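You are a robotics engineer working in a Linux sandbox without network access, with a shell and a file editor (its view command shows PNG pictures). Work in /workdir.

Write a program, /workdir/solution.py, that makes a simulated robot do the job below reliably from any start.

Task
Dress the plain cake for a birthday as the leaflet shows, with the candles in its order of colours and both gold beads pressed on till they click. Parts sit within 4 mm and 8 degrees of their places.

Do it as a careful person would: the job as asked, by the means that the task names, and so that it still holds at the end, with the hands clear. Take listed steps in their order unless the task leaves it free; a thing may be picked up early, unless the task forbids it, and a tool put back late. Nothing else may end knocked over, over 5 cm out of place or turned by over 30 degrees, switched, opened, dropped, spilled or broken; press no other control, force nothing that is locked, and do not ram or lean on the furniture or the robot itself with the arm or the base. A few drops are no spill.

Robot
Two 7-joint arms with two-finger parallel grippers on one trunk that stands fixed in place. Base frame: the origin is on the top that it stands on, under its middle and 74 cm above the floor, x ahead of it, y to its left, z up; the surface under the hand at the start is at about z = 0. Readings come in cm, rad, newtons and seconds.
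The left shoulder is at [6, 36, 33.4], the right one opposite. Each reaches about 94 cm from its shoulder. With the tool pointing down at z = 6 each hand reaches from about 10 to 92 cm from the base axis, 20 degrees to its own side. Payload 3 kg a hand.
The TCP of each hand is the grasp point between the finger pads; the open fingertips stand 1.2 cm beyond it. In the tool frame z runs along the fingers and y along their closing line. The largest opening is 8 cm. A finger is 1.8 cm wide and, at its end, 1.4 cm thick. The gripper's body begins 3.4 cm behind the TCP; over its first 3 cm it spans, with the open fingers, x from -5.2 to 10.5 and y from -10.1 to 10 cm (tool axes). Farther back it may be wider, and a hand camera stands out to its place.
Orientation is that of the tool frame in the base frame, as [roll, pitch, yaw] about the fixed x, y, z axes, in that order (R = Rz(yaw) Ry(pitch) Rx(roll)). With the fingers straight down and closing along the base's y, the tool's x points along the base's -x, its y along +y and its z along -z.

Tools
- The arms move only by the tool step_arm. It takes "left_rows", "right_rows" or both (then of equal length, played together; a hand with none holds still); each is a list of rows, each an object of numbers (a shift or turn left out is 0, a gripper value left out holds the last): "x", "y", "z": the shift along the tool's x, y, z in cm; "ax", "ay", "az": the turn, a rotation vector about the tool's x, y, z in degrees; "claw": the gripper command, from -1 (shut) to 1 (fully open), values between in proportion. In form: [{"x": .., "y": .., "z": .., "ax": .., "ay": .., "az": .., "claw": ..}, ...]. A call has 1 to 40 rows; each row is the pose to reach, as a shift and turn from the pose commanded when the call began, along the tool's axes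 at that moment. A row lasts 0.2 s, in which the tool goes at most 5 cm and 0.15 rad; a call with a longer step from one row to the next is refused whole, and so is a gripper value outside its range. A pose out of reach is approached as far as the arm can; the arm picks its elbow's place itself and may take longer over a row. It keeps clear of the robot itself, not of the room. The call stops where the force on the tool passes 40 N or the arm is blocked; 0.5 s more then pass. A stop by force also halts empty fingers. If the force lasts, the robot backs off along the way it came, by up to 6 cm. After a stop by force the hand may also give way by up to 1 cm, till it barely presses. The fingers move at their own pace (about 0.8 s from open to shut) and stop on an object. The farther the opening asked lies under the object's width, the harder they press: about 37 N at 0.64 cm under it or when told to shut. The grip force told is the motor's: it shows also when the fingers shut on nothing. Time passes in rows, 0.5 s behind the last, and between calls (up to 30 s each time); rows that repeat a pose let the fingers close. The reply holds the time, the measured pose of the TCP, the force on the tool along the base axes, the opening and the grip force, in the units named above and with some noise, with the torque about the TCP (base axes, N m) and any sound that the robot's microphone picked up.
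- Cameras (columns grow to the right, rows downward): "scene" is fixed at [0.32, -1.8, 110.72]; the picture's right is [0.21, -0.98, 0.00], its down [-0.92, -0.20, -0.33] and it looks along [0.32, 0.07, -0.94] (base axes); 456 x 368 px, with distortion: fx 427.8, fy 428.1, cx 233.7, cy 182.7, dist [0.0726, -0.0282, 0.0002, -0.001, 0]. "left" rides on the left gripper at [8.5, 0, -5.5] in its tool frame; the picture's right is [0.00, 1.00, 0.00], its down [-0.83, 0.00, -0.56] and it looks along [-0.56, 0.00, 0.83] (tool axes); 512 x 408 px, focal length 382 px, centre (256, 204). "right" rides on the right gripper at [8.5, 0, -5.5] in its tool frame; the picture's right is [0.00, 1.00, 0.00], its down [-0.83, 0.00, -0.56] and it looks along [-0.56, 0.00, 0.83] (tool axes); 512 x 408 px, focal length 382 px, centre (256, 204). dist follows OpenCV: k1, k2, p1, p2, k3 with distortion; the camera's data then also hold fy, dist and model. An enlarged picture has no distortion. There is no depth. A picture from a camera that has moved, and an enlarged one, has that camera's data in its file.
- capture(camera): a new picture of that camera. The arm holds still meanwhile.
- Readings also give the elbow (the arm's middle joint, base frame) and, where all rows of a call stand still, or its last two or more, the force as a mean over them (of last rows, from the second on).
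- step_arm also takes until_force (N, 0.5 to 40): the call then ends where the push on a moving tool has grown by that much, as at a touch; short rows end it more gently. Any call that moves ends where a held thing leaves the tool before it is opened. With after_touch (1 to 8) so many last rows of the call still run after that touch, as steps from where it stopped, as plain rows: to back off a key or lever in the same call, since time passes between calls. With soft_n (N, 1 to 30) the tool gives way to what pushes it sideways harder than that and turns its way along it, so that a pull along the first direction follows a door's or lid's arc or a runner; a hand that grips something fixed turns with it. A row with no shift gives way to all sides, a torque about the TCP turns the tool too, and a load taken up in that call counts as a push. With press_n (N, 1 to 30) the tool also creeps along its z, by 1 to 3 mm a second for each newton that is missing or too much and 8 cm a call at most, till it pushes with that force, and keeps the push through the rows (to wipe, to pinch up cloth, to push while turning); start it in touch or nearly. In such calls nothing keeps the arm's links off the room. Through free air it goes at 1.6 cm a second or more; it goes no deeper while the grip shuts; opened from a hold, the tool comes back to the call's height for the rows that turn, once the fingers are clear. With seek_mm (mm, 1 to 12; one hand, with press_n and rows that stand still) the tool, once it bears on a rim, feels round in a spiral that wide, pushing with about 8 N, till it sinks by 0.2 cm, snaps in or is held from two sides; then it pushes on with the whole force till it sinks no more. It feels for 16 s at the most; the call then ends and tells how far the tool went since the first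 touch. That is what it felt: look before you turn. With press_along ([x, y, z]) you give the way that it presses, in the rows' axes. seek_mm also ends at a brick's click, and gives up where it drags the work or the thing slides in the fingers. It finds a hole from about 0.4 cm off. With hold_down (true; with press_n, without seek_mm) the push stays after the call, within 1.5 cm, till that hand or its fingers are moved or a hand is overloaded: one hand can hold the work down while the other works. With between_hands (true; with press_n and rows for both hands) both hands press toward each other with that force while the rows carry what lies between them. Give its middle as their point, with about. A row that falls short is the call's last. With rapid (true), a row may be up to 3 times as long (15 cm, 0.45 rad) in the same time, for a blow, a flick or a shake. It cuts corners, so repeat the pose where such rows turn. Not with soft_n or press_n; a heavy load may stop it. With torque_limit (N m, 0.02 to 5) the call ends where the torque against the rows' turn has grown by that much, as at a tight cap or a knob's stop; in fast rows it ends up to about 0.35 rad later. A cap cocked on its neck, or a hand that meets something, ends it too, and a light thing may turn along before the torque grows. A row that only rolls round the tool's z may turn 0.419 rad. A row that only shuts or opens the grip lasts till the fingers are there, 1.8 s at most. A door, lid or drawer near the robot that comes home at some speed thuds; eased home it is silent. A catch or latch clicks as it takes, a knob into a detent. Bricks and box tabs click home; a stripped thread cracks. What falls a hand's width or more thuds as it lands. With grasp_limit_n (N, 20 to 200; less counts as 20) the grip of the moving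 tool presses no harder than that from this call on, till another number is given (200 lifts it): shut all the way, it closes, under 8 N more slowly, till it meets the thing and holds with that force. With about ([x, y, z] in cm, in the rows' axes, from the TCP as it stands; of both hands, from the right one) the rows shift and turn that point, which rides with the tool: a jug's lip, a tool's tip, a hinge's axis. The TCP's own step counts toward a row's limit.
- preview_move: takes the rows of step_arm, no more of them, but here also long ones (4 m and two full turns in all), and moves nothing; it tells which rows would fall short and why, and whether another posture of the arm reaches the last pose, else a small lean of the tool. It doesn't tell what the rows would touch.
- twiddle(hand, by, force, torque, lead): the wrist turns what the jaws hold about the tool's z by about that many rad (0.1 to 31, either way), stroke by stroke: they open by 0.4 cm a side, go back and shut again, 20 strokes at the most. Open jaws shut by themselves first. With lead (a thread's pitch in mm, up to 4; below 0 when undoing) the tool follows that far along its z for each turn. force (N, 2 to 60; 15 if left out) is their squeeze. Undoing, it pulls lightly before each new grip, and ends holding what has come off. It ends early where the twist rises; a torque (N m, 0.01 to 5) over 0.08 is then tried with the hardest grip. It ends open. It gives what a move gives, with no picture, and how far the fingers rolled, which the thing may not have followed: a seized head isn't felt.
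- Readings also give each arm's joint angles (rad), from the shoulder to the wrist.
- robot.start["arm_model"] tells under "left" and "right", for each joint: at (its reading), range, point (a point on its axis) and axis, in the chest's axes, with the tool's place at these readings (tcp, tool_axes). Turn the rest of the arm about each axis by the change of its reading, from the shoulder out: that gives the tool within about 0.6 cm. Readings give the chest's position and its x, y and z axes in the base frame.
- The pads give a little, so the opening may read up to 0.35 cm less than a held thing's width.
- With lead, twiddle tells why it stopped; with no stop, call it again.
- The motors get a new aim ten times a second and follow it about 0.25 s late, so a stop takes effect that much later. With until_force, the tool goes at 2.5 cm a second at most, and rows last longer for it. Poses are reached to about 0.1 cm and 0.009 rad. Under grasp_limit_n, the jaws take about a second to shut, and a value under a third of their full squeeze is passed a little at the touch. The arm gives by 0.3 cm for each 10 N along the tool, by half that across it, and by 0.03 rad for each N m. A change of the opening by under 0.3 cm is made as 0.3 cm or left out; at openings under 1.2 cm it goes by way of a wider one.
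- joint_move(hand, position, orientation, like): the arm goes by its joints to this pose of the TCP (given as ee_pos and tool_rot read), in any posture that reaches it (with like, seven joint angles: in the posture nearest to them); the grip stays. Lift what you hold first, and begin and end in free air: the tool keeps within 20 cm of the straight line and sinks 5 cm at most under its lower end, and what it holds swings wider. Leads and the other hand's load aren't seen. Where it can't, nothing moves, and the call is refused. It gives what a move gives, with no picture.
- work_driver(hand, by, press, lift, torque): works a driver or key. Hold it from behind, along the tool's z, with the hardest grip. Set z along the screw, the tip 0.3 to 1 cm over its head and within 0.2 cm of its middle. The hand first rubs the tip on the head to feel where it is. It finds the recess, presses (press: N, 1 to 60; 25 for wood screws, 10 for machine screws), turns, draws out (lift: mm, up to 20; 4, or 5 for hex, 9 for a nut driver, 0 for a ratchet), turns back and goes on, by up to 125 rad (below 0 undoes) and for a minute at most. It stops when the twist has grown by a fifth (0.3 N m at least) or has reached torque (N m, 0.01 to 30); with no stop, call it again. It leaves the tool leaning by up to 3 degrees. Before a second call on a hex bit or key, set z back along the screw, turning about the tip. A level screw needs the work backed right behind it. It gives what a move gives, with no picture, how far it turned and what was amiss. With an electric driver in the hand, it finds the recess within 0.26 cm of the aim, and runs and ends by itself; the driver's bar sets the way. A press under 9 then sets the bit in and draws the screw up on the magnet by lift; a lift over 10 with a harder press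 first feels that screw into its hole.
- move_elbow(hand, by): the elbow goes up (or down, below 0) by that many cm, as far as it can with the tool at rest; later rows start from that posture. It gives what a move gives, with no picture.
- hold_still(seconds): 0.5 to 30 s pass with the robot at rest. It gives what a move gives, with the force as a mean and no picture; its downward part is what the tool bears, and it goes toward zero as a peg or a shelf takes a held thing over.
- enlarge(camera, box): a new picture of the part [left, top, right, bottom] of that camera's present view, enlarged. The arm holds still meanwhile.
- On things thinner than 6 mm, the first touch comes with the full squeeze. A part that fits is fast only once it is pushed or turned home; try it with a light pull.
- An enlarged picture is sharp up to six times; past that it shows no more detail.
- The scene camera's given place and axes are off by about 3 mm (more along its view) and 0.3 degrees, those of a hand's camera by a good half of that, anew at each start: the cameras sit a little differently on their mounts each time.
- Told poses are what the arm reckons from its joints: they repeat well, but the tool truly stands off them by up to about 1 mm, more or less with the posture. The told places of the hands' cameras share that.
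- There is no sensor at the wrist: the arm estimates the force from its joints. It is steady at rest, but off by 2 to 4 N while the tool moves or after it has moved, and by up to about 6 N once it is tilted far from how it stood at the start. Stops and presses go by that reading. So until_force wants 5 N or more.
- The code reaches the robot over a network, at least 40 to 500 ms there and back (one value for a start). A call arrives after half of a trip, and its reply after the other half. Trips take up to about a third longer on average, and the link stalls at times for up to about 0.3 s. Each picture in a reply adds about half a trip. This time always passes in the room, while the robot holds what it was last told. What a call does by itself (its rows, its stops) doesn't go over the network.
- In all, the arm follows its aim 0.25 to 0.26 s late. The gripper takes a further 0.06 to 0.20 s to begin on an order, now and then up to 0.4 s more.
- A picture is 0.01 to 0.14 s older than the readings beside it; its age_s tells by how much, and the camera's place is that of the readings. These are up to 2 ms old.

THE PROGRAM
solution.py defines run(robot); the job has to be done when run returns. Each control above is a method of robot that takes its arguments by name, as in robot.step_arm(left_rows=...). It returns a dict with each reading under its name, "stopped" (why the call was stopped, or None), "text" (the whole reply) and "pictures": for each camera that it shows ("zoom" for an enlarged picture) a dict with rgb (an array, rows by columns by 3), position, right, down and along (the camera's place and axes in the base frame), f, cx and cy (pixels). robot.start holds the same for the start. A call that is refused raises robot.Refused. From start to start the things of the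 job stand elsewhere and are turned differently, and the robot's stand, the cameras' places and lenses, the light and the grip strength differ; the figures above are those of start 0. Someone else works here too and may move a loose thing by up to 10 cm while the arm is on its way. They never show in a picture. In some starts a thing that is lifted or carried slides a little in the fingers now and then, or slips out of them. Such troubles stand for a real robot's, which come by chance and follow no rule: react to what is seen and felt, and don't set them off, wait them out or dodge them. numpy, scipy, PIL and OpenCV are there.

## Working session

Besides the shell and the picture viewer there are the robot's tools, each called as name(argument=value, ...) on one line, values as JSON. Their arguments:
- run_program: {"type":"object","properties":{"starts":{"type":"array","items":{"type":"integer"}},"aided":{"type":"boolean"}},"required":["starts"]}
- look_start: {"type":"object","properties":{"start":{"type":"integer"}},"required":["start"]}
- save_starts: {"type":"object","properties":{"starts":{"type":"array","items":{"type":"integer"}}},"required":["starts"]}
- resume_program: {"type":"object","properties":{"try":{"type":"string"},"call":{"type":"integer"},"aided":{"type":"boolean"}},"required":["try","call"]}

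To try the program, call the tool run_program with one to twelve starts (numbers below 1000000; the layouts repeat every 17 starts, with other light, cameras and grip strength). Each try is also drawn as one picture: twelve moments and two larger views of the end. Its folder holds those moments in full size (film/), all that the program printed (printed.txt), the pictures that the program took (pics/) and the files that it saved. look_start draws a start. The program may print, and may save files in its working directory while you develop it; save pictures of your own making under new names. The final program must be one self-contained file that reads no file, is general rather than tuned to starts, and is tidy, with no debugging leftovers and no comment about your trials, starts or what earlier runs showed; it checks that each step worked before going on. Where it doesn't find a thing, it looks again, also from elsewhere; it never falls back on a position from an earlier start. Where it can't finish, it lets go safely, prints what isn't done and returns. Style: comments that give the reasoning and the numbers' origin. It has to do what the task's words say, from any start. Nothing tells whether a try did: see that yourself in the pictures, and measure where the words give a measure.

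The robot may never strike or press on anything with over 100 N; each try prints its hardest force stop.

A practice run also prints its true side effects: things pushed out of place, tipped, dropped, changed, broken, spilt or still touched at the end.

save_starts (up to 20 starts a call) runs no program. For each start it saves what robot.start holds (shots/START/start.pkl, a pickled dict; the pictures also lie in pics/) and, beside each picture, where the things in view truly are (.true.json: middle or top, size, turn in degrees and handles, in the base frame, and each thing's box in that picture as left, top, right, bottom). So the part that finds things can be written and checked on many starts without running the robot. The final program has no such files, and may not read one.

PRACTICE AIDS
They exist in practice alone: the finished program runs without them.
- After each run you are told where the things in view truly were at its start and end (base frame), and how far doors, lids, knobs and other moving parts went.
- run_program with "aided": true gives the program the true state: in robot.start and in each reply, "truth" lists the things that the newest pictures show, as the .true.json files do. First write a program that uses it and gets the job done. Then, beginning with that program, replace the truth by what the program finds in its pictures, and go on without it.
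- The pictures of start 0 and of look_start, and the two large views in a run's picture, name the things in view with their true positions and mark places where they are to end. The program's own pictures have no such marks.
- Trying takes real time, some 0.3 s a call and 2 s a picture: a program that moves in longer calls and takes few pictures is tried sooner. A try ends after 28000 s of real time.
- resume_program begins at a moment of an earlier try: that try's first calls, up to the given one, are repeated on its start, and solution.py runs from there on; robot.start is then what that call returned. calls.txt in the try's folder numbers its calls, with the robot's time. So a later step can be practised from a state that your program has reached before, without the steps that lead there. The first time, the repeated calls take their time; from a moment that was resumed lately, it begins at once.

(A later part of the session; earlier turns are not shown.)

```bash
cd /workdir; cat src/p1_base.py src/p3_body.py src/p4_parts.py
```

```text
import contextlib
import functools
import itertools
import re
from typing import NamedTuple

import cv2
import numpy as np
from scipy.optimize import linear_sum_assignment
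from scipy.spatial.transform import Rotation

# ---------------------------------------------------------------- geometry
# Lengths are in cm, angles in rad unless written with DEG. A pose is a 4 x 4 matrix.

DEG = np.pi / 180
EX, EY, EZ = np.eye(3)
norm = np.linalg.norm


class Trouble(Exception):
    """A step did not work out; the caller looks again and tries anew."""


class Blocked(Trouble):
    """An arm could not get to, or past, a posture."""

    def __init__(self, side, joints):
        super().__init__(f'the {side} arm cannot get there')
        self.side, self.joints = side, joints


def unit(v):
    v = np.asarray(v, float)
    return v / (norm(v, axis=-1, keepdims=True) + 1e-12)


def turn(vector):
    return Rotation.from_rotvec(vector).as_matrix()


def turn_z(angle):
    c, s, o = np.cos(angle), np.sin(angle), np.zeros(np.shape(angle))
    return np.stack([c, -s, o, s, c, o, o, o, o + 1], -1).reshape(np.shape(angle) + (3, 3))


def turn_y(angle):
    c, s, o = np.cos(angle), np.sin(angle), np.zeros(np.shape(angle))
    return np.stack([c, o, s, o, o + 1, o, -s, o, c], -1).reshape(np.shape(angle) + (3, 3))


def pose(position=(0, 0, 0), rotation=np.eye(3)):
    position, rotation = np.asarray(position, float), np.asarray(rotation, float)
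    out = np.zeros(np.broadcast_shapes(position.shape[:-1], rotation.shape[:-2]) + (4, 4))
    out[..., :3, :3], out[..., :3, 3], out[..., 3, 3] = rotation, position, 1
    return out


def inverse(T):
    back = np.swapaxes(T[..., :3, :3], -1, -2)
    return pose(-(back @ T[..., :3, 3:])[..., 0], back)


def apply(T, points):
    """Points (n x 3, or one) moved by a pose or by a stack of poses."""
    points = np.asarray(points, float)
    if points.ndim == 1:
        return T[..., :3, :3] @ points + T[..., :3, 3]
    return points @ np.swapaxes(T[..., :3, :3], -1, -2) + T[..., None, :3, 3]


def shifted(T, by):
    out = np.array(T)
    out[..., :3, 3] += by
    return out


def angle_between(a, b):
    return np.arccos(np.clip(np.sum(unit(a) * unit(b), -1), -1, 1))


def direction(azimuth, from_up):
    return np.array([np.cos(azimuth) * np.sin(from_up), np.sin(azimuth) * np.sin(from_up), np.cos(from_up)])


def corners(low, high):
    return np.array(list(itertools.product(*zip(low, high))), float)


def along_line(a, b, step):
    """Points from a to b, at most step apart."""
    return np.linspace(a, b, int(np.ceil(norm(np.subtract(b, a)) / step)) + 1)


# ---------------------------------------------------------------- the robot's body
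# The links and ranges are those of robot.start["arm_model"], written for the right arm with all joints at zero.
# The left arm is the same with its four rolling joints counted the other way round.

SHOULDER = {'left': np.array([6, 36, 33.39]), 'right': np.array([6, -36, 33.39])}
OTHER = {'left': 'right', 'right': 'left'}
SENSE = {'left': np.array([-1, 1, -1, 1, -1, 1, -1]), 'right': np.ones(7)}
UPPER_ARM, FOREARM, WRIST = np.array([[8.25, 0, 31.6], [-8.25, 0, 38.4], [-8.8, 0, 20.7]])
# Joint 4 stops short of the stretched arm, and joints 2, 3 and 5 short of postures that bring the arm near itself.
LOWEST, HIGHEST = np.array([[-2.862, -0.95, -1.5, 0.6, -2.4, -0.576, -3.648],
                            [2.862, 1.728, 1.5, 3.037, 2.4, 3.124, 2.077]])
# Balls (x, y, z, radius) that enclose the three links, each from its first joint.
LINK_BALLS = [np.array(balls, float) for balls in (
    [(0, 0, 23, 7), (4, 0, 28, 7.5)],
    [(0, 0, 0, 9), (-8.25, 0, 10, 7), (-8.25, 0, 19, 7), (-8.25, 0, 28, 7.5)],
    [(0, 5, 0, 7), (0, -5, 0, 7), (-8.8, 0, -1, 6), (-8.8, 0, 5, 5.5)])]

# The hand as boxes in the tool frame, mirrored in y: lowest corner, highest corner, whether it moves with the
# finger (then y counts from the pad), and the margin kept round it, which grows with the distance from the TCP.
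HAND = np.array([
    (-0.9, 0, -0.9, 0.9, 1.45, 1.2, 1, 0),          # fingertip, with the pad as its inner face
    (-1.05, 0.75, -3.5, 1.05, 2.65, -0.6, 1, 0.1),  # finger
    (-2.4, 0, -5, 2.4, 10.2, -3.4, 0, 0.3),         # body, in three slices
    (-2.8, 0, -7, 2.8, 10.2, -5, 0, 0.3),
    (-3.2, 0, -10.5, 3.2, 10.2, -7, 0, 0.3),
    (-5.2, 0, -7.9, -3.1, 1.65, -4.3, 0, 0.2),      # box on its back
    (2.4, 0, -10, 8, 1.2, -5.5, 0, 0.4),            # camera's stalk
    (7.4, 0, -8.2, 9.4, 1.3, -4.85, 0, 0.25),       # camera, which leans, in two steps
    (9.4, 0, -8.2, 10.65, 1.3, -5.9, 0, 0.25),
    (-4.6, 0, -17, 4.6, 9.5, -10.5, 0, 0.8)])       # last link
PAD_LOW, PAD_HIGH = HAND[0, [0, 2]], HAND[0, [3, 5]]
PADS = EZ * 0.3     # the middle of the pads, about which a held part turns

# The hand's camera as told (x right, y down, z ahead), and the slope of half its picture's height.
CAMERA_LEAN = np.arctan2(0.5625, 0.8268)
MOUNT = pose((8.51, 0, -5.555), turn_y(-CAMERA_LEAN) @ turn_z(np.pi / 2))
HALF_VIEW = np.array([256, 204]) / 382


def tool_rotation(yaw, pitch):
    """Fingers down, closing line level. At yaw 0 the camera is on the robot's side; pitch lowers the camera."""
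    return turn_z(yaw) @ turn_y(np.pi - np.asarray(pitch))


def hand_outline():
    """Points along the edges of the hand's boxes: rows of x, y, z, the finger's side (or 0) and the margin."""
    rows = []
    for box in HAND:
        ends = corners(box[:3] if box[6] else box[:3] - EY * box[4], box[3:6])
        lines = [along_line(a, b, 0.7 if box[6] else 2.2) for a, b in itertools.combinations(ends, 2)
                 if np.count_nonzero(a != b) == 1]
        points = np.unique(np.vstack(lines), axis=0)
        rows += [[x, y * side, z, box[6] * side, box[7]] for x, y, z in points for side in (1, -1)[:1 + int(box[6])]]
    return np.array(rows, np.float32)


HAND_OUTLINE = hand_outline()
FINGERTIPS, HAND_BODY = HAND_OUTLINE[:, 4] == 0, HAND_OUTLINE[:, 3] == 0


def hand_boxes(opening):
    boxes = []
    for box in HAND:
        if box[6]:
            low, high = box[:3] + EY * opening / 2, box[3:6] + EY * opening / 2
            boxes += [(low, high), (low - EY * (low[1] + high[1]), high - EY * (low[1] + high[1]))]
        else:
            boxes.append((box[:3] - EY * box[4], box[3:6]))
    return boxes


def room_to_hand(points, openings, boxes=HAND):
    """How far points (... x n x 3, in the tool frame) are from the hand and its margins."""
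    x, y, z = np.moveaxis(points, -1, 0)
    room = np.full(x.shape, np.inf, x.dtype)
    for box in boxes.astype(x.dtype):
        gaps = (np.maximum(np.maximum(box[i] - v, v - box[i + 3]), 0)
                for i, v in enumerate((x, np.abs(y) - box[6] * openings / 2, z)))
        room = np.minimum(room, np.sqrt(sum(gap * gap for gap in gaps)) - box[7])
    return room


def room_to_shoulders(points):
    """The robot refuses to bring a hand's body nearer than this, by height, to the upright through a shoulder."""
    least = np.interp(points[..., 2], (13, 17, 22, 27, 40, 46), (10.2, 9, 9, 11, 11, 0))
    return np.hypot(points[..., 0] - SHOULDER['left'][0], np.abs(points[..., 1]) - SHOULDER['left'][1]) - least


def moved_balls(T, balls):
    centres = apply(T, balls[:, :3])
    return np.concatenate([centres, np.broadcast_to(balls[:, 3:], centres.shape[:-1] + (1,))], -1)


def forward(side, joints):
    """The tool's poses and the balls round the arm at these joint angles."""
    q = np.moveaxis(joints * SENSE[side], -1, 0)
    upper = pose(SHOULDER[side], turn_z(q[0]) @ turn_y(q[1]) @ turn_z(q[2]))
    fore = upper @ pose(UPPER_ARM, turn_y(q[3]))
    wrist = fore @ pose(FOREARM, turn_z(q[4]) @ turn_y(q[5]))
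    balls = np.concatenate([moved_balls(T, b) for T, b in zip((upper, fore, wrist), LINK_BALLS)], -2)
    return wrist @ pose(WRIST, turn_z(q[6])), balls


def apart(side, a, b):
    """How far any part of an arm in one posture is from where it is in another."""
    tools, balls = forward(side, np.array([a, b]))
    points = np.concatenate([balls[..., :3], apply(tools, [10 * EX, 10 * EY, -10 * EY])], 1)
    return norm(points[0] - points[1], axis=1).max()


def postures(side, tools, count):
    """For each tool pose, joint angles that reach it and their costs (inf where there are none).

    The arm has one joint to spare, so the last one is stepped through count values and the rest follow in closed form.
    """
    q7 = np.linspace(LOWEST[6], HIGHEST[6], count) * SENSE[side][6]
    R6 = tools[..., None, :3, :3] @ turn_z(-q7)
    to_wrist = tools[..., None, :3, 3] - R6 @ WRIST - SHOULDER[side]
    seen = np.einsum('...ij,...i->...j', R6, to_wrist)
    a, b, span = norm(UPPER_ARM), norm(FOREARM), norm(to_wrist, axis=-1)
    with np.errstate(invalid='ignore'):
        q4 = np.arccos((span ** 2 - a * a - b * b) / (2 * a * b)) + np.arcsin(8.25 / a) + np.arcsin(8.25 / b)
        folded = turn_y(-q4) @ UPPER_ARM + FOREARM
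        roll = np.arcsin(-seen[..., 1] / folded[..., 0])
    # The robot keeps a wrist some 25 cm, and the last link some 21 cm, off the other arm's shoulder.
    near = ((to_wrist + SHOULDER[side], 28), (tools[..., None, :3, 3] - 18 * tools[..., None, :3, 2], 25))
    crossing = sum(0.5 * np.maximum(least - norm(point - SHOULDER[OTHER[side]], axis=-1), 0) for point, least in near)
    found = []
    for q5 in (roll, np.copysign(np.pi, roll) - roll):
        q6 = np.arctan2(folded[..., 0] * np.cos(q5), folded[..., 2]) - np.arctan2(seen[..., 0], seen[..., 2])
        R3 = R6 @ turn_y(-q6) @ turn_z(-q5) @ turn_y(-q4)
        way = np.where(R3[..., 2, 0] < 0, 1, -1)
        q1, q3 = (np.arctan2(way * y, way * x) for y, x in ((R3[..., 1, 2], R3[..., 0, 2]),
                                                            (R3[..., 2, 1], -R3[..., 2, 0])))
        q2 = way * np.arccos(np.clip(R3[..., 2, 2], -1, 1))
        q = np.stack([q1, q2, q3, q4, q5, (q6 + 1.8) % (2 * np.pi) - 1.8, q7 + 0 * q1], -1) * SENSE[side]
        spare = np.minimum(q - LOWEST, HIGHEST - q)
        # Far from the stops, little twisted, the elbow high and the wrist well off the shoulder.
        cost = (0.06 / np.maximum(spare, 0.01)).sum(-1) + 0.08 * (q1 ** 2 + q3 ** 2 + q5 ** 2)
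        cost += 0.02 * (a - R3[..., 2, :] @ UPPER_ARM) + 0.05 * np.maximum(32 - span, 0) * (1 + q5 ** 2)
        found.append((q, np.where((spare > 0.08).all(-1) & (span > 22), cost + crossing, np.inf)))
    return np.concatenate([q for q, _ in found], -2), np.concatenate([cost for _, cost in found], -1)


def posture_costs(side, tools):
    """The cost of the best posture for each tool pose; nearly equal poses are worked out once."""
    keys = np.round(tools[:, :3].reshape(-1, 12) / np.tile([0.05, 0.05, 0.05, 3], 3))
    _, first, index = np.unique(keys, axis=0, return_index=True, return_inverse=True)
    return postures(side, tools[first], 48)[1].min(-1)[index.ravel()]


def posture_near(side, tool, joints):
    """The posture for a tool pose that lies nearest to these joint angles, or None."""
    q, cost = postures(side, tool, 300)
    q, cost = q[np.isfinite(cost)], cost[np.isfinite(cost)]
    return q[np.argmin(norm(q - joints, axis=1) + 0.1 * cost)] if len(q) else None


class Prism:
    """A box with rounded upright edges; with the full radius, a cylinder."""

    def __init__(self, T, low, high, radius=0.0):
        self.middle = T @ pose(np.add(low, high) / 2)
        self.back = inverse(self.middle).astype(np.float32)
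        self.half, self.radius = np.subtract(high, low).astype(np.float32) / 2, radius
        ends = apply(T, corners(low, high))
        self.low, self.high = ends.min(0), ends.max(0)

    def distance(self, points):
        """Less than 0 inside."""
        def from_corner(a, b):
            return np.hypot(np.maximum(a, 0), np.maximum(b, 0)) + np.minimum(np.maximum(a, b), 0)

        x, y, z = (np.abs(points @ self.back[:3, :3].T + self.back[:3, 3]) - self.half).T
        return from_corner(from_corner(x + self.radius, y + self.radius) - self.radius, z)


class World:
    """What is in the way: the table (z = 0), prisms, balls, and the (side, posture) pairs that the robot has refused.

    Rooms are told up to a cap.
    """

    def __init__(self, prisms=(), balls=(), barred=()):
        self.prisms, self.balls, self.barred = list(prisms), np.reshape(balls, (-1, 4)), list(barred)

    def __add__(self, other):
        return World(self.prisms + other.prisms, np.vstack([self.balls, other.balls]), self.barred + other.barred)

    def off_barred(self, side, joints):
        """How far (rad) postures are from each barred one of that arm."""
        return norm(joints[..., None, :] - np.reshape([q for s, q in self.barred if s == side], (-1, 7)), axis=-1)

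    def allows(self, side, joints):
        return (self.off_barred(side, joints) > 0.5).all(-1)

    def room_to_prisms(self, points, cap):
        flat = points.reshape(-1, 3)
        room, low, high = np.minimum(flat[:, 2], cap), flat.min(0) - cap, flat.max(0) + cap
        for prism in self.prisms:
            if (prism.low < high).all() and (prism.high > low).all():
                near = np.flatnonzero(flat[:, 2] < prism.high[2] + cap)
                room[near] = np.minimum(room[near], prism.distance(flat[near]))
        return room.reshape(points.shape[:-1])

    def room(self, points, cap):
        """How far points are from everything."""
        to_balls = norm(points[..., None, :] - self.balls[:, :3], axis=-1) - self.balls[:, 3]
        return np.minimum(self.room_to_prisms(points, cap), to_balls.min(-1, initial=cap))

    def ball_room(self, balls, cap):
        return (self.room(balls[..., :3], cap + balls[..., 3].max()) - balls[..., 3]).min(-1)

    def hand_room(self, tools, openings, cap):
        """For each tool pose: the room between fingertips and surfaces, and that everywhere else."""
        tools, rooms = tools.astype(np.float32), np.full((2, len(tools)), -9.0)
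        openings = np.broadcast_to(openings, len(tools)).astype(np.float32)[:, None]
        heights = tools[:, 2, :3] @ HAND_OUTLINE[:, :3].T + tools[:, 2, 3:]
        heights += tools[:, 2, 1:2] * openings / 2 * HAND_OUTLINE[:, 3]
        above = np.flatnonzero(heights.min(1) > -0.4)
        for i in np.array_split(above, len(above) // 200 + 1) if len(above) else ():
            points = apply(tools[i], HAND_OUTLINE[:, :3])
            points += (tools[i, :3, 1] * openings[i] / 2)[:, None] * HAND_OUTLINE[:, 3:4]
            room = self.room_to_prisms(points, cap + 1) - HAND_OUTLINE[:, 4]
            gaps = np.maximum(points.min((0, 1)) - self.balls[:, :3], self.balls[:, :3] - points.max((0, 1)))
            balls = self.balls[gaps.max(1) < self.balls[:, 3] + cap + 1].astype(np.float32)
            to_balls = room_to_hand(apply(inverse(tools[i]).astype(np.float32), balls[:, :3]), openings[i])
            rooms[0, i] = room[:, FINGERTIPS].min(1)
            rooms[1, i] = np.min([room[:, ~FINGERTIPS].min(1), (to_balls - balls[:, 3]).min(1, initial=cap),
< truncated lines 323-360 >
...nner's web: its two long edges, and both edges of the printed frame but for the corners.
BANNER_LINES = [line for y in (-0.15, 0.15) for side in (-1, 1) for line in (
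    *([(-x, y, 1.5 + side * z), (x, y, 1.5 + side * z)] for x, z in ((5.35, 1.5), (4.9, 1.295), (4.9, 1.195))),
    *([(side * x, y, 0.5), (side * x, y, 2.5)] for x in (5.22, 5.12)))]
# How much of the height of "HAPPY BIRTHDAY" is white, in tenths, at each millimetre from left to right.
BANNER_INK = np.array(list(
    '0599479925986994399656439975652378962000059968964994699699624996249956993799599638977972378852000'), float)
BEAD_PROFILE = [
    (0, 0.9, 0, 0), (0.33, 0.9, 0, 0), (0.33, 0, 2, 0), (0.6, 0, 0, 0), (0.815, 0.25, 0, 0), (0.855, 0.77, 0, 0),
    (0.845, 1.19, 0, 0), (0.62, 1.56, 0, 0), (0.2, 1.7, 0, 0), (0, 1.71, 0, 0)]
HOLDER_PROFILE = [
    (0, 0, 0, 0), (0.075, 0, 0.5, 0), (0.24, 0.55, 0, 0), (0.24, 2.11, 0.4, 0), (0.93, 2.11, 0, 0.03),
    (1.03, 2.11, 0.6, 0.03), (1.03, 2.41, 0.6, 0.03), (0.93, 2.41, 0, 0), (0.82, 2.41, 0.4, 0), (0.82, 3.7, 0.7, 0),
    (0.52, 3.7, 1, 0), (0.52, 2.41, 0, 0), (0, 2.41, 0, 0)]
CANDLE_PROFILE = [
    (0, 0, 0, 0), (0.4, 0, 0.5, 0), (0.48, 0.16, 0, 0.03), (0.465, 6.5, 0, 0.02), (0.12, 7.23, 0.3, 0),
    (0.05, 7.23, 0, 0), (0.05, 7.83, 0.5, 0), (0, 7.83, 0, 0)]

# The cake's y points from the arc of holders to the banner. The holders' holes run from left to right.
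CAKE_TOP = 7.5
POLE_HOLES = [(-6, 3.6), (6, 3.6)]
HOLDER_HOLES = [(6.2 * np.sin(a * DEG), -6.2 * np.cos(a * DEG)) for a in (-74, -37, 0, 37, 74)]
CAKE_BULK = Shape((0, 0, 3.75), 1, 1, [Lathe([(0, 0, 0, 0), (9.2, 0, 0, 0), (9.2, 7.5, 0, 0), (0, 7.5, 0, 0)])])
# The piped rosettes round its rim.
RIM_RADIUS = 8.55
ROSETTES = np.array([(RIM_RADIUS * np.cos(a), RIM_RADIUS * np.sin(a), 7.7, 0.7) for a in np.arange(0, 360, 5) * DEG])

# The blue tray with the tea towel is no part of the job, but parts may lie hard by it.
TRAY_HALF, TRAY_TOP, TOWEL_TOP = np.array([8.45, 7.5]), 4.0, 4.8
TRAY = Shape((0, 0, TRAY_TOP), 0.2, 0.3, [Block((*-TRAY_HALF + 0.3, 0), (*TRAY_HALF - 0.3, TRAY_TOP))], rough=0.05,
             chains=[[(*(TRAY_HALF - inset) * (x, y), TRAY_TOP) for inset in insets] for x, y in ((1, 1), (-1, -1))
                     for insets in ([(0, 1), (0, 2 * TRAY_HALF[1] - 1)], [(1, 0), (2 * TRAY_HALF[0] - 1, 0)])])

# The leaflet's sheet, from the middle of its lower edge: A3, with the frames of eight panels, leaning back.
LEAFLET = Shape((0, 15, 0), 0.3, 0.5, rough=0.04, chains=[
    rectangle(-21, 21, 0, 29.7, 0), rectangle(-20, 20, 0.75, 26.75, 0), [(-20, 13.7, 0), (20, 13.7, 0)],
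    *([(x, 0.75, 0), (x, 26.75, 0)] for x in (-10, 0, 10))])
LEAFLET_LEAN = 60 * DEG
# The middles of the five candles, from left to right, in its picture of the finished cake.
DRAWN_CANDLES = np.array([(2.64, 7.9, 0), (3.16, 6.9, 0), (4.4, 6.5, 0), (5.92, 6.5, 0), (7.12, 7.1, 0)])


class Grip(NamedTuple):
    """A way to hold a part, or a stack of them."""
    held: np.ndarray        # the part's pose in the tool frame
    width: np.ndarray       # the opening that the part leaves
    opening: np.ndarray     # the opening to come and go with
    cost: np.ndarray
    rough: np.ndarray       # whether the part may shift as the fingers shut, so that it can only be laid down again

    def at(self, index):
        return Grip(*(field[index] for field in self))


def side_grips(half_thickness, low, high):
    """Grips across a part, between two heights of it, with its axis at any angle in the plane of the pads.

    The pads have to lie on a good length of that stretch, and keep 1.5 mm off anything thicker beside it.
    """
    middle = (low + high) / 2
    half = float(half_thickness(0.0, middle))
    plane = np.stack(np.meshgrid(np.arange(-3, 3.01, 0.1), np.arange(-4, 4, 0.05)), -1).reshape(-1, 2)
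    bulges = plane[half_thickness(plane[:, 0], plane[:, 1] + middle) > half + 0.03]
    stretch = np.outer(np.arange(low, high, 0.04) - middle, (0, 1))
    offsets = np.stack(np.meshgrid(np.arange(-9, 10) * 0.1, np.arange(-3, 19) * 0.1), -1).reshape(-1, 1, 2)
    for angle in np.arange(0, 360, 10) * DEG:
        R = turn_y(angle)[::2, ::2]
        near, line = bulges @ R.T + offsets, stretch @ R.T + offsets
        fouled = ((np.abs(near[..., 0]) < PAD_HIGH[0] + 0.15) & (near[..., 1] < PAD_HIGH[1] + 0.15)).any(1)
        inset = np.minimum(line - PAD_LOW, PAD_HIGH - line).min(2)
        length, inset = 0.04 * (inset > 0.1).sum(1), inset.max(1)
        costs = 0.6 / np.clip(length, 0.1, 1.6) + 0.2 / np.clip(inset, 0.1, 0.8) + 0.05 * np.abs(offsets[:, 0, 0])
        costs[fouled | (length < 0.45) | (inset < 0.3)] = np.inf
        # The best offset, and ever shallower ones for where the table or a neighbour stops the fingertips early.
        outward = offsets[:, 0] @ np.array([(-0.7, 0.7), (0, 1), (0.5, 0.87)]).T
        for best in {np.argmin(costs - weight * way) for way in outward.T for weight in (0, 0.4, 1.2, 5)}:
            if np.isfinite(costs[best]):
                x, z = offsets[best, 0]
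                yield Grip(pose((x, 0, z), turn_y(angle)) @ pose(-EZ * middle), 2 * half,
                           2 * half + 1.1, costs[best], False)


def lathe_skin(lathe):
    """Points on the surface, 3 mm apart along the profile."""
    profile = np.stack([lathe.r, lathe.z], 1)
    r, z = np.vstack([along_line(a, b, 0.3)[1:] for a, b in zip(profile, profile[1:])]).T
    return (turn_z(np.arange(12) * np.pi / 6)[:, None] @ np.stack([r, 0 * r, z], 1)[..., None]).reshape(-1, 3) + lathe.at


def lathe_balls(lathe):
    heights = along_line(lathe.low[2], lathe.high[2], 0.4)
    radii = lathe.radius_at(heights[:, None] + np.linspace(-0.2, 0.2, 9)).max(1)
    heights = np.clip(heights, lathe.low[2] + 0.7 * radii, lathe.high[2] - 0.7 * radii)
    return np.column_stack([np.outer(heights, EZ) + lathe.at, radii])


class Kind:
    """A sort of round part.

    rests are the tilts (degrees) at which it stays put when loose, the handiest first, and leans those at which
    it may be propped; stretches are the (lowest, highest) heights to grip it at; the part goes entry cm deep
    into or over what takes it, and is let go slide cm short of home; squeeze is in N; showy lists the places, from its centre, that may catch the eye;
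    swivel is how many degrees it is expected to turn between the pads.
    """
    spins = pose(rotation=turn_z(np.arange(0, 360, 10) * DEG))
    round = True

    def __init__(self, name, colours, shape, rests, leans, stretches, entry, slide=0.08, squeeze=25, showy=(), swivel=3):
        self.name, self.colours, self.shape, self.stretches = name, colours, shape, stretches
        self.rests, self.leans, self.entry, self.slide = rests, leans, entry, slide
        self.squeeze, self.swivel = squeeze, swivel
        self.showy = np.array([(0, 0, 0), *showy], float)
        self.balls, self.skin = self.make_hull()
        # Gleams and blur move the outline of so small a thing by a tenth of a millimetre or so.
        shape.size_doubt = 0.02

    def make_hull(self):
        return lathe_balls(self.shape.solids[0]), lathe_skin(self.shape.solids[0])

    def make_grips(self):
        def half_thickness(aside, height):
            return np.sqrt(np.maximum(self.shape.solids[0].radius_at(height) ** 2 - aside ** 2, 0))
        return [grip for stretch in self.stretches for grip in side_grips(half_thickness, *stretch)]

    def grips(self):
        """All grips in which the part keeps off the gripper's body."""
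        grips = Grip(*map(np.array, zip(*self.make_grips())))
        room = room_to_hand(apply(grips.held, self.balls[:, :3]), 0, HAND[2:]) - self.balls[:, 3]
        return grips.at(room.min(1) > 0.2)

    def between_pads(self, held, margins=(0,)):
        """The least and the greatest y, of a part held so, between pads that are widened by each of the margins."""
        x, y, z = np.moveaxis(apply(held.astype(np.float32), self.skin.astype(np.float32)), -1, 0)
        beyond = np.maximum(np.abs(x) - PAD_HIGH[0], z - PAD_HIGH[1])
        return np.array([[np.where(beyond < margin, y, 9).min(-1) for margin in margins],
                         [np.where(beyond < margin, y, -9).max(-1) for margin in margins]])

    def centred(self, held):
        """Where the fingers push a part to as they shut."""
        return shifted(held, -EY * np.mean(self.between_pads(held)))

    def rough_grips(self, T, traits):
        """Grips for a part in a tight spot: leaning, askew or off the fingers' middle. An unsafe one costs inf.

        A row of traits, each from -1 to 1, sets the tool's three angles, a point on the part and its place in the pads.
        """
        yaw, pitch, roll, along, x, y, z = traits.T
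        R = tool_rotation(3.5 * yaw, (48 * pitch - 8) * DEG) @ turn(np.outer(30 * DEG * roll ** 3, EX))
        cores, offsets = self.cores(), np.stack([0.6 * x, 2.7 * y ** 3, 0.48 + 0.37 * z], 1)
        cores = cores[((along + 1) / 2.001 * len(cores)).astype(int)]
        held = pose(offsets, np.swapaxes(R, 1, 2)) @ pose(-apply(T, cores)) @ T
        (low, high), (inner_low, inner_high), outer = self.between_pads(held, (0, -0.25, 0.25)).swapaxes(0, 1)
        # The hand comes straight down, so the pads also pass what lies above them.
        above = self.between_pads(shifted(held, -R[:, 2] * 0.8), (0.25,))[:, 0]
        opening = 2 * np.maximum(-np.minimum(outer[0], above[0]), np.maximum(outer[1], above[1])) + 0.7
        # The fingers best shut across the part's axis or along it. Touched slantwise by a pad's edge, it shoots out.
        skew = (np.pi / 4 - np.abs(angle_between(held[:, :3, 2] * np.sign(held[:, 1, 2:3]), EY) - np.pi / 4))
        skew *= self is not BEAD
        on_edge = (high - low) - (inner_high - inner_low) > np.where(skew < 25 * DEG, 0.3, 0.05)
        cost = 0.5 * (high - low) + np.abs(low + high) + np.abs(roll) ** 3 + 4 * skew + norm(offsets[:, ::2], axis=1)
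        cost[on_edge | (opening > 7.9) | (high - low > 4)] = np.inf
        return Grip(held, high - low, np.maximum(opening, 1.3), cost, np.ones(len(held), bool))

    def cores(self):
        """Points on the axis, one of which a rough grip has to enclose."""
        return np.outer(np.sort(np.linspace(*np.transpose(self.stretches), 9)[1:-1], None), EZ)

    def resting(self, place, azimuth, tilt):
        return self.standing_on(place, turn_z(azimuth) @ (turn_y(tilt) if self.round else turn(EX * tilt)))

    def heading(self, T):
        """The azimuth with which resting() comes nearest to this pose."""
        return np.arctan2(*T[1::-1, 2 if self.round else 0])

    def standing_on(self, place, R):
        """The pose, turned so, with its centre over a place and its lowest point on it."""
        return pose(place - R @ self.shape.centre * (1, 1, 0) - EZ * (self.skin @ R[2]).min(), R)

    def squared(self, T):
        """A round part's pose, spun about its axis so that its y is level."""
        if not self.round:
            return T
        return pose(T[:3, 3], turn_z(np.arctan2(T[1, 2], T[0, 2])) @ turn_y(angle_between(T[:3, 2], EZ)))


class BannerKind(Kind):
    """Two sleeves, 12 cm apart along x, and a web between them."""
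    spins = pose(rotation=turn_z(np.array([0, np.pi])))
    round = False

    def make_hull(self):
        sleeves = self.shape.solids[:2]
        web = np.array([(x, 0, z, 0.25) for x in np.linspace(-5, 5, 15) for z in (0.3, 1.5, 2.7)])
        faces = [(x, y, z) for x in np.linspace(-5.3, 5.3, 22) for y in (-0.15, 0.15) for z in np.linspace(0, 3, 6)]
        return np.vstack([*map(lathe_balls, sleeves), web]), np.vstack([*map(lathe_skin, sleeves), faces])

    def cores(self):
        return np.array([(x, 0, z) for x in (-6, 6) for z in (0.8, 1.5, 2.2)], float)

    def make_grips(self):
        def half_thickness(aside, height):
            return 0.15 + 0 * (aside + height)
        upright = [grip for stretch in self.stretches for grip in side_grips(half_thickness, *stretch)
                   if abs(grip.held[2, 2]) > 0.7]
        grips = [grip._replace(held=grip.held @ pose(EX * x), cost=grip.cost + 0.2 * abs(x))
                 for grip in upright for x in (0, 2.5, -2.5)]
        # Lying flat, it is taken by a sleeve's ends: the web would buckle if squeezed edge to edge.
        for x, lean, tilt, depth in itertools.product((-6.3, 6.3), range(0, 360, 15), (-90, 90), (0.5, 0.7, 0.85)):
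            held = pose(EZ * depth, turn_y(lean * DEG) @ turn(EX * tilt * DEG)) @ pose((-x, 0, -1.5))
            grips.append(Grip(held, 3, 4, 1 + depth, False))
        return grips


POLE = Kind('pole', ['gold'], Shape((0, 0, 7.5), 0.08, 0.2, [Lathe(POLE_PROFILE)]),
            rests=[90], leans=[0, 80, 100], stretches=[(11.8, 14.8), (5, 8)], entry=2.3,
            showy=[(0, 0, 2.65), (0, 0, -5)])
BANNER = BannerKind('banner', ['pink'], Shape(
    (0, 0, 1.5), 0.1, 0.2, [Lathe(SLEEVE_PROFILE, (x, 0, 0)) for x in (-6, 6)] + [
        Block((-5.4, -0.15, 0), (5.4, 0.15, 3))], chains=BANNER_LINES),
    rests=[0, 90], leans=[15, 75], stretches=[(1.3, 2.9), (0.1, 1.7)], entry=4.2, slide=0.3, showy=[(6, 0, 0)])
# The squeeze has to pass the 25 N that a push fit may take on to the bead. Gripped so hard it hardly turns, and it is
# so round that a picture would not tell.
BEAD = Kind('bead', ['gold'], Shape((0, 0, 0.85), 0.04, 0.08, [Lathe(BEAD_PROFILE)]),
            rests=[0, 88, 124, 180], leans=[], stretches=[(0.3, 1.2)], entry=0.85, slide=0, squeeze=37, swivel=0.3)
# A holder is let go early, so that the fingertips stay above the rosettes.
HOLDER = Kind('holder', ['white'], Shape((0, 0, 1.85), 0.07, 0.12, [Lathe(HOLDER_PROFILE)]),
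              rests=[100, 180], leans=[0, 25, 50, 75, 125, 150], stretches=[(2.45, 3.7), (0.55, 2.1)], entry=2.11,
              slide=0.6)
CANDLE = Kind('candle', CANDLE_COLOURS, Shape((0, 0, 3.6), 0.1, 0.15, [Lathe(CANDLE_PROFILE)]),
              rests=[90], leans=[0, 70, 110], stretches=[(4, 6.4), (0.3, 2.7)], entry=1.3)


class Board:
    """One of the two boards that the parts come on: its racks (their middles in y) and what stands in them."""
    PLATE = (-12.5, -12, 0), (12.5, 12, 0.8)

    def __init__(self, racks, kind, slots, holes=(), pegs=()):
        self.kind, self.slots = kind, np.array(slots, float)
        self.racks = [((-11, y - 1.5, 0.8), (11, y + 1.5, 3.2)) for y in racks]
        self.pegs = np.reshape([(x, y, z, 0.35) for x, y in pegs for z in np.linspace(1, 3, 6)], (-1, 4))
        blocks = [Block(*rack) for rack in self.racks]
        outlines = [rectangle(low[0], high[0], low[1], high[1], high[2]) for low, high in [self.PLATE] + self.racks]
        self.shape = Shape((0, 0, 0.8), 0.25, 0.4, blocks, outlines, [((x, y, 3.2), 0.33) for x, y in holes])


BOARDS = (Board([7], POLE, [(x, 7, 0.9) for x in (-5, 5)], pegs=[(-6, -1), (6, -1)]),
          Board([4, -6], CANDLE, [(4.4 * k, 4, 0.8) for k in range(-2, 3)], [(4.4 * k, -6) for k in range(-2, 3)]))
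```

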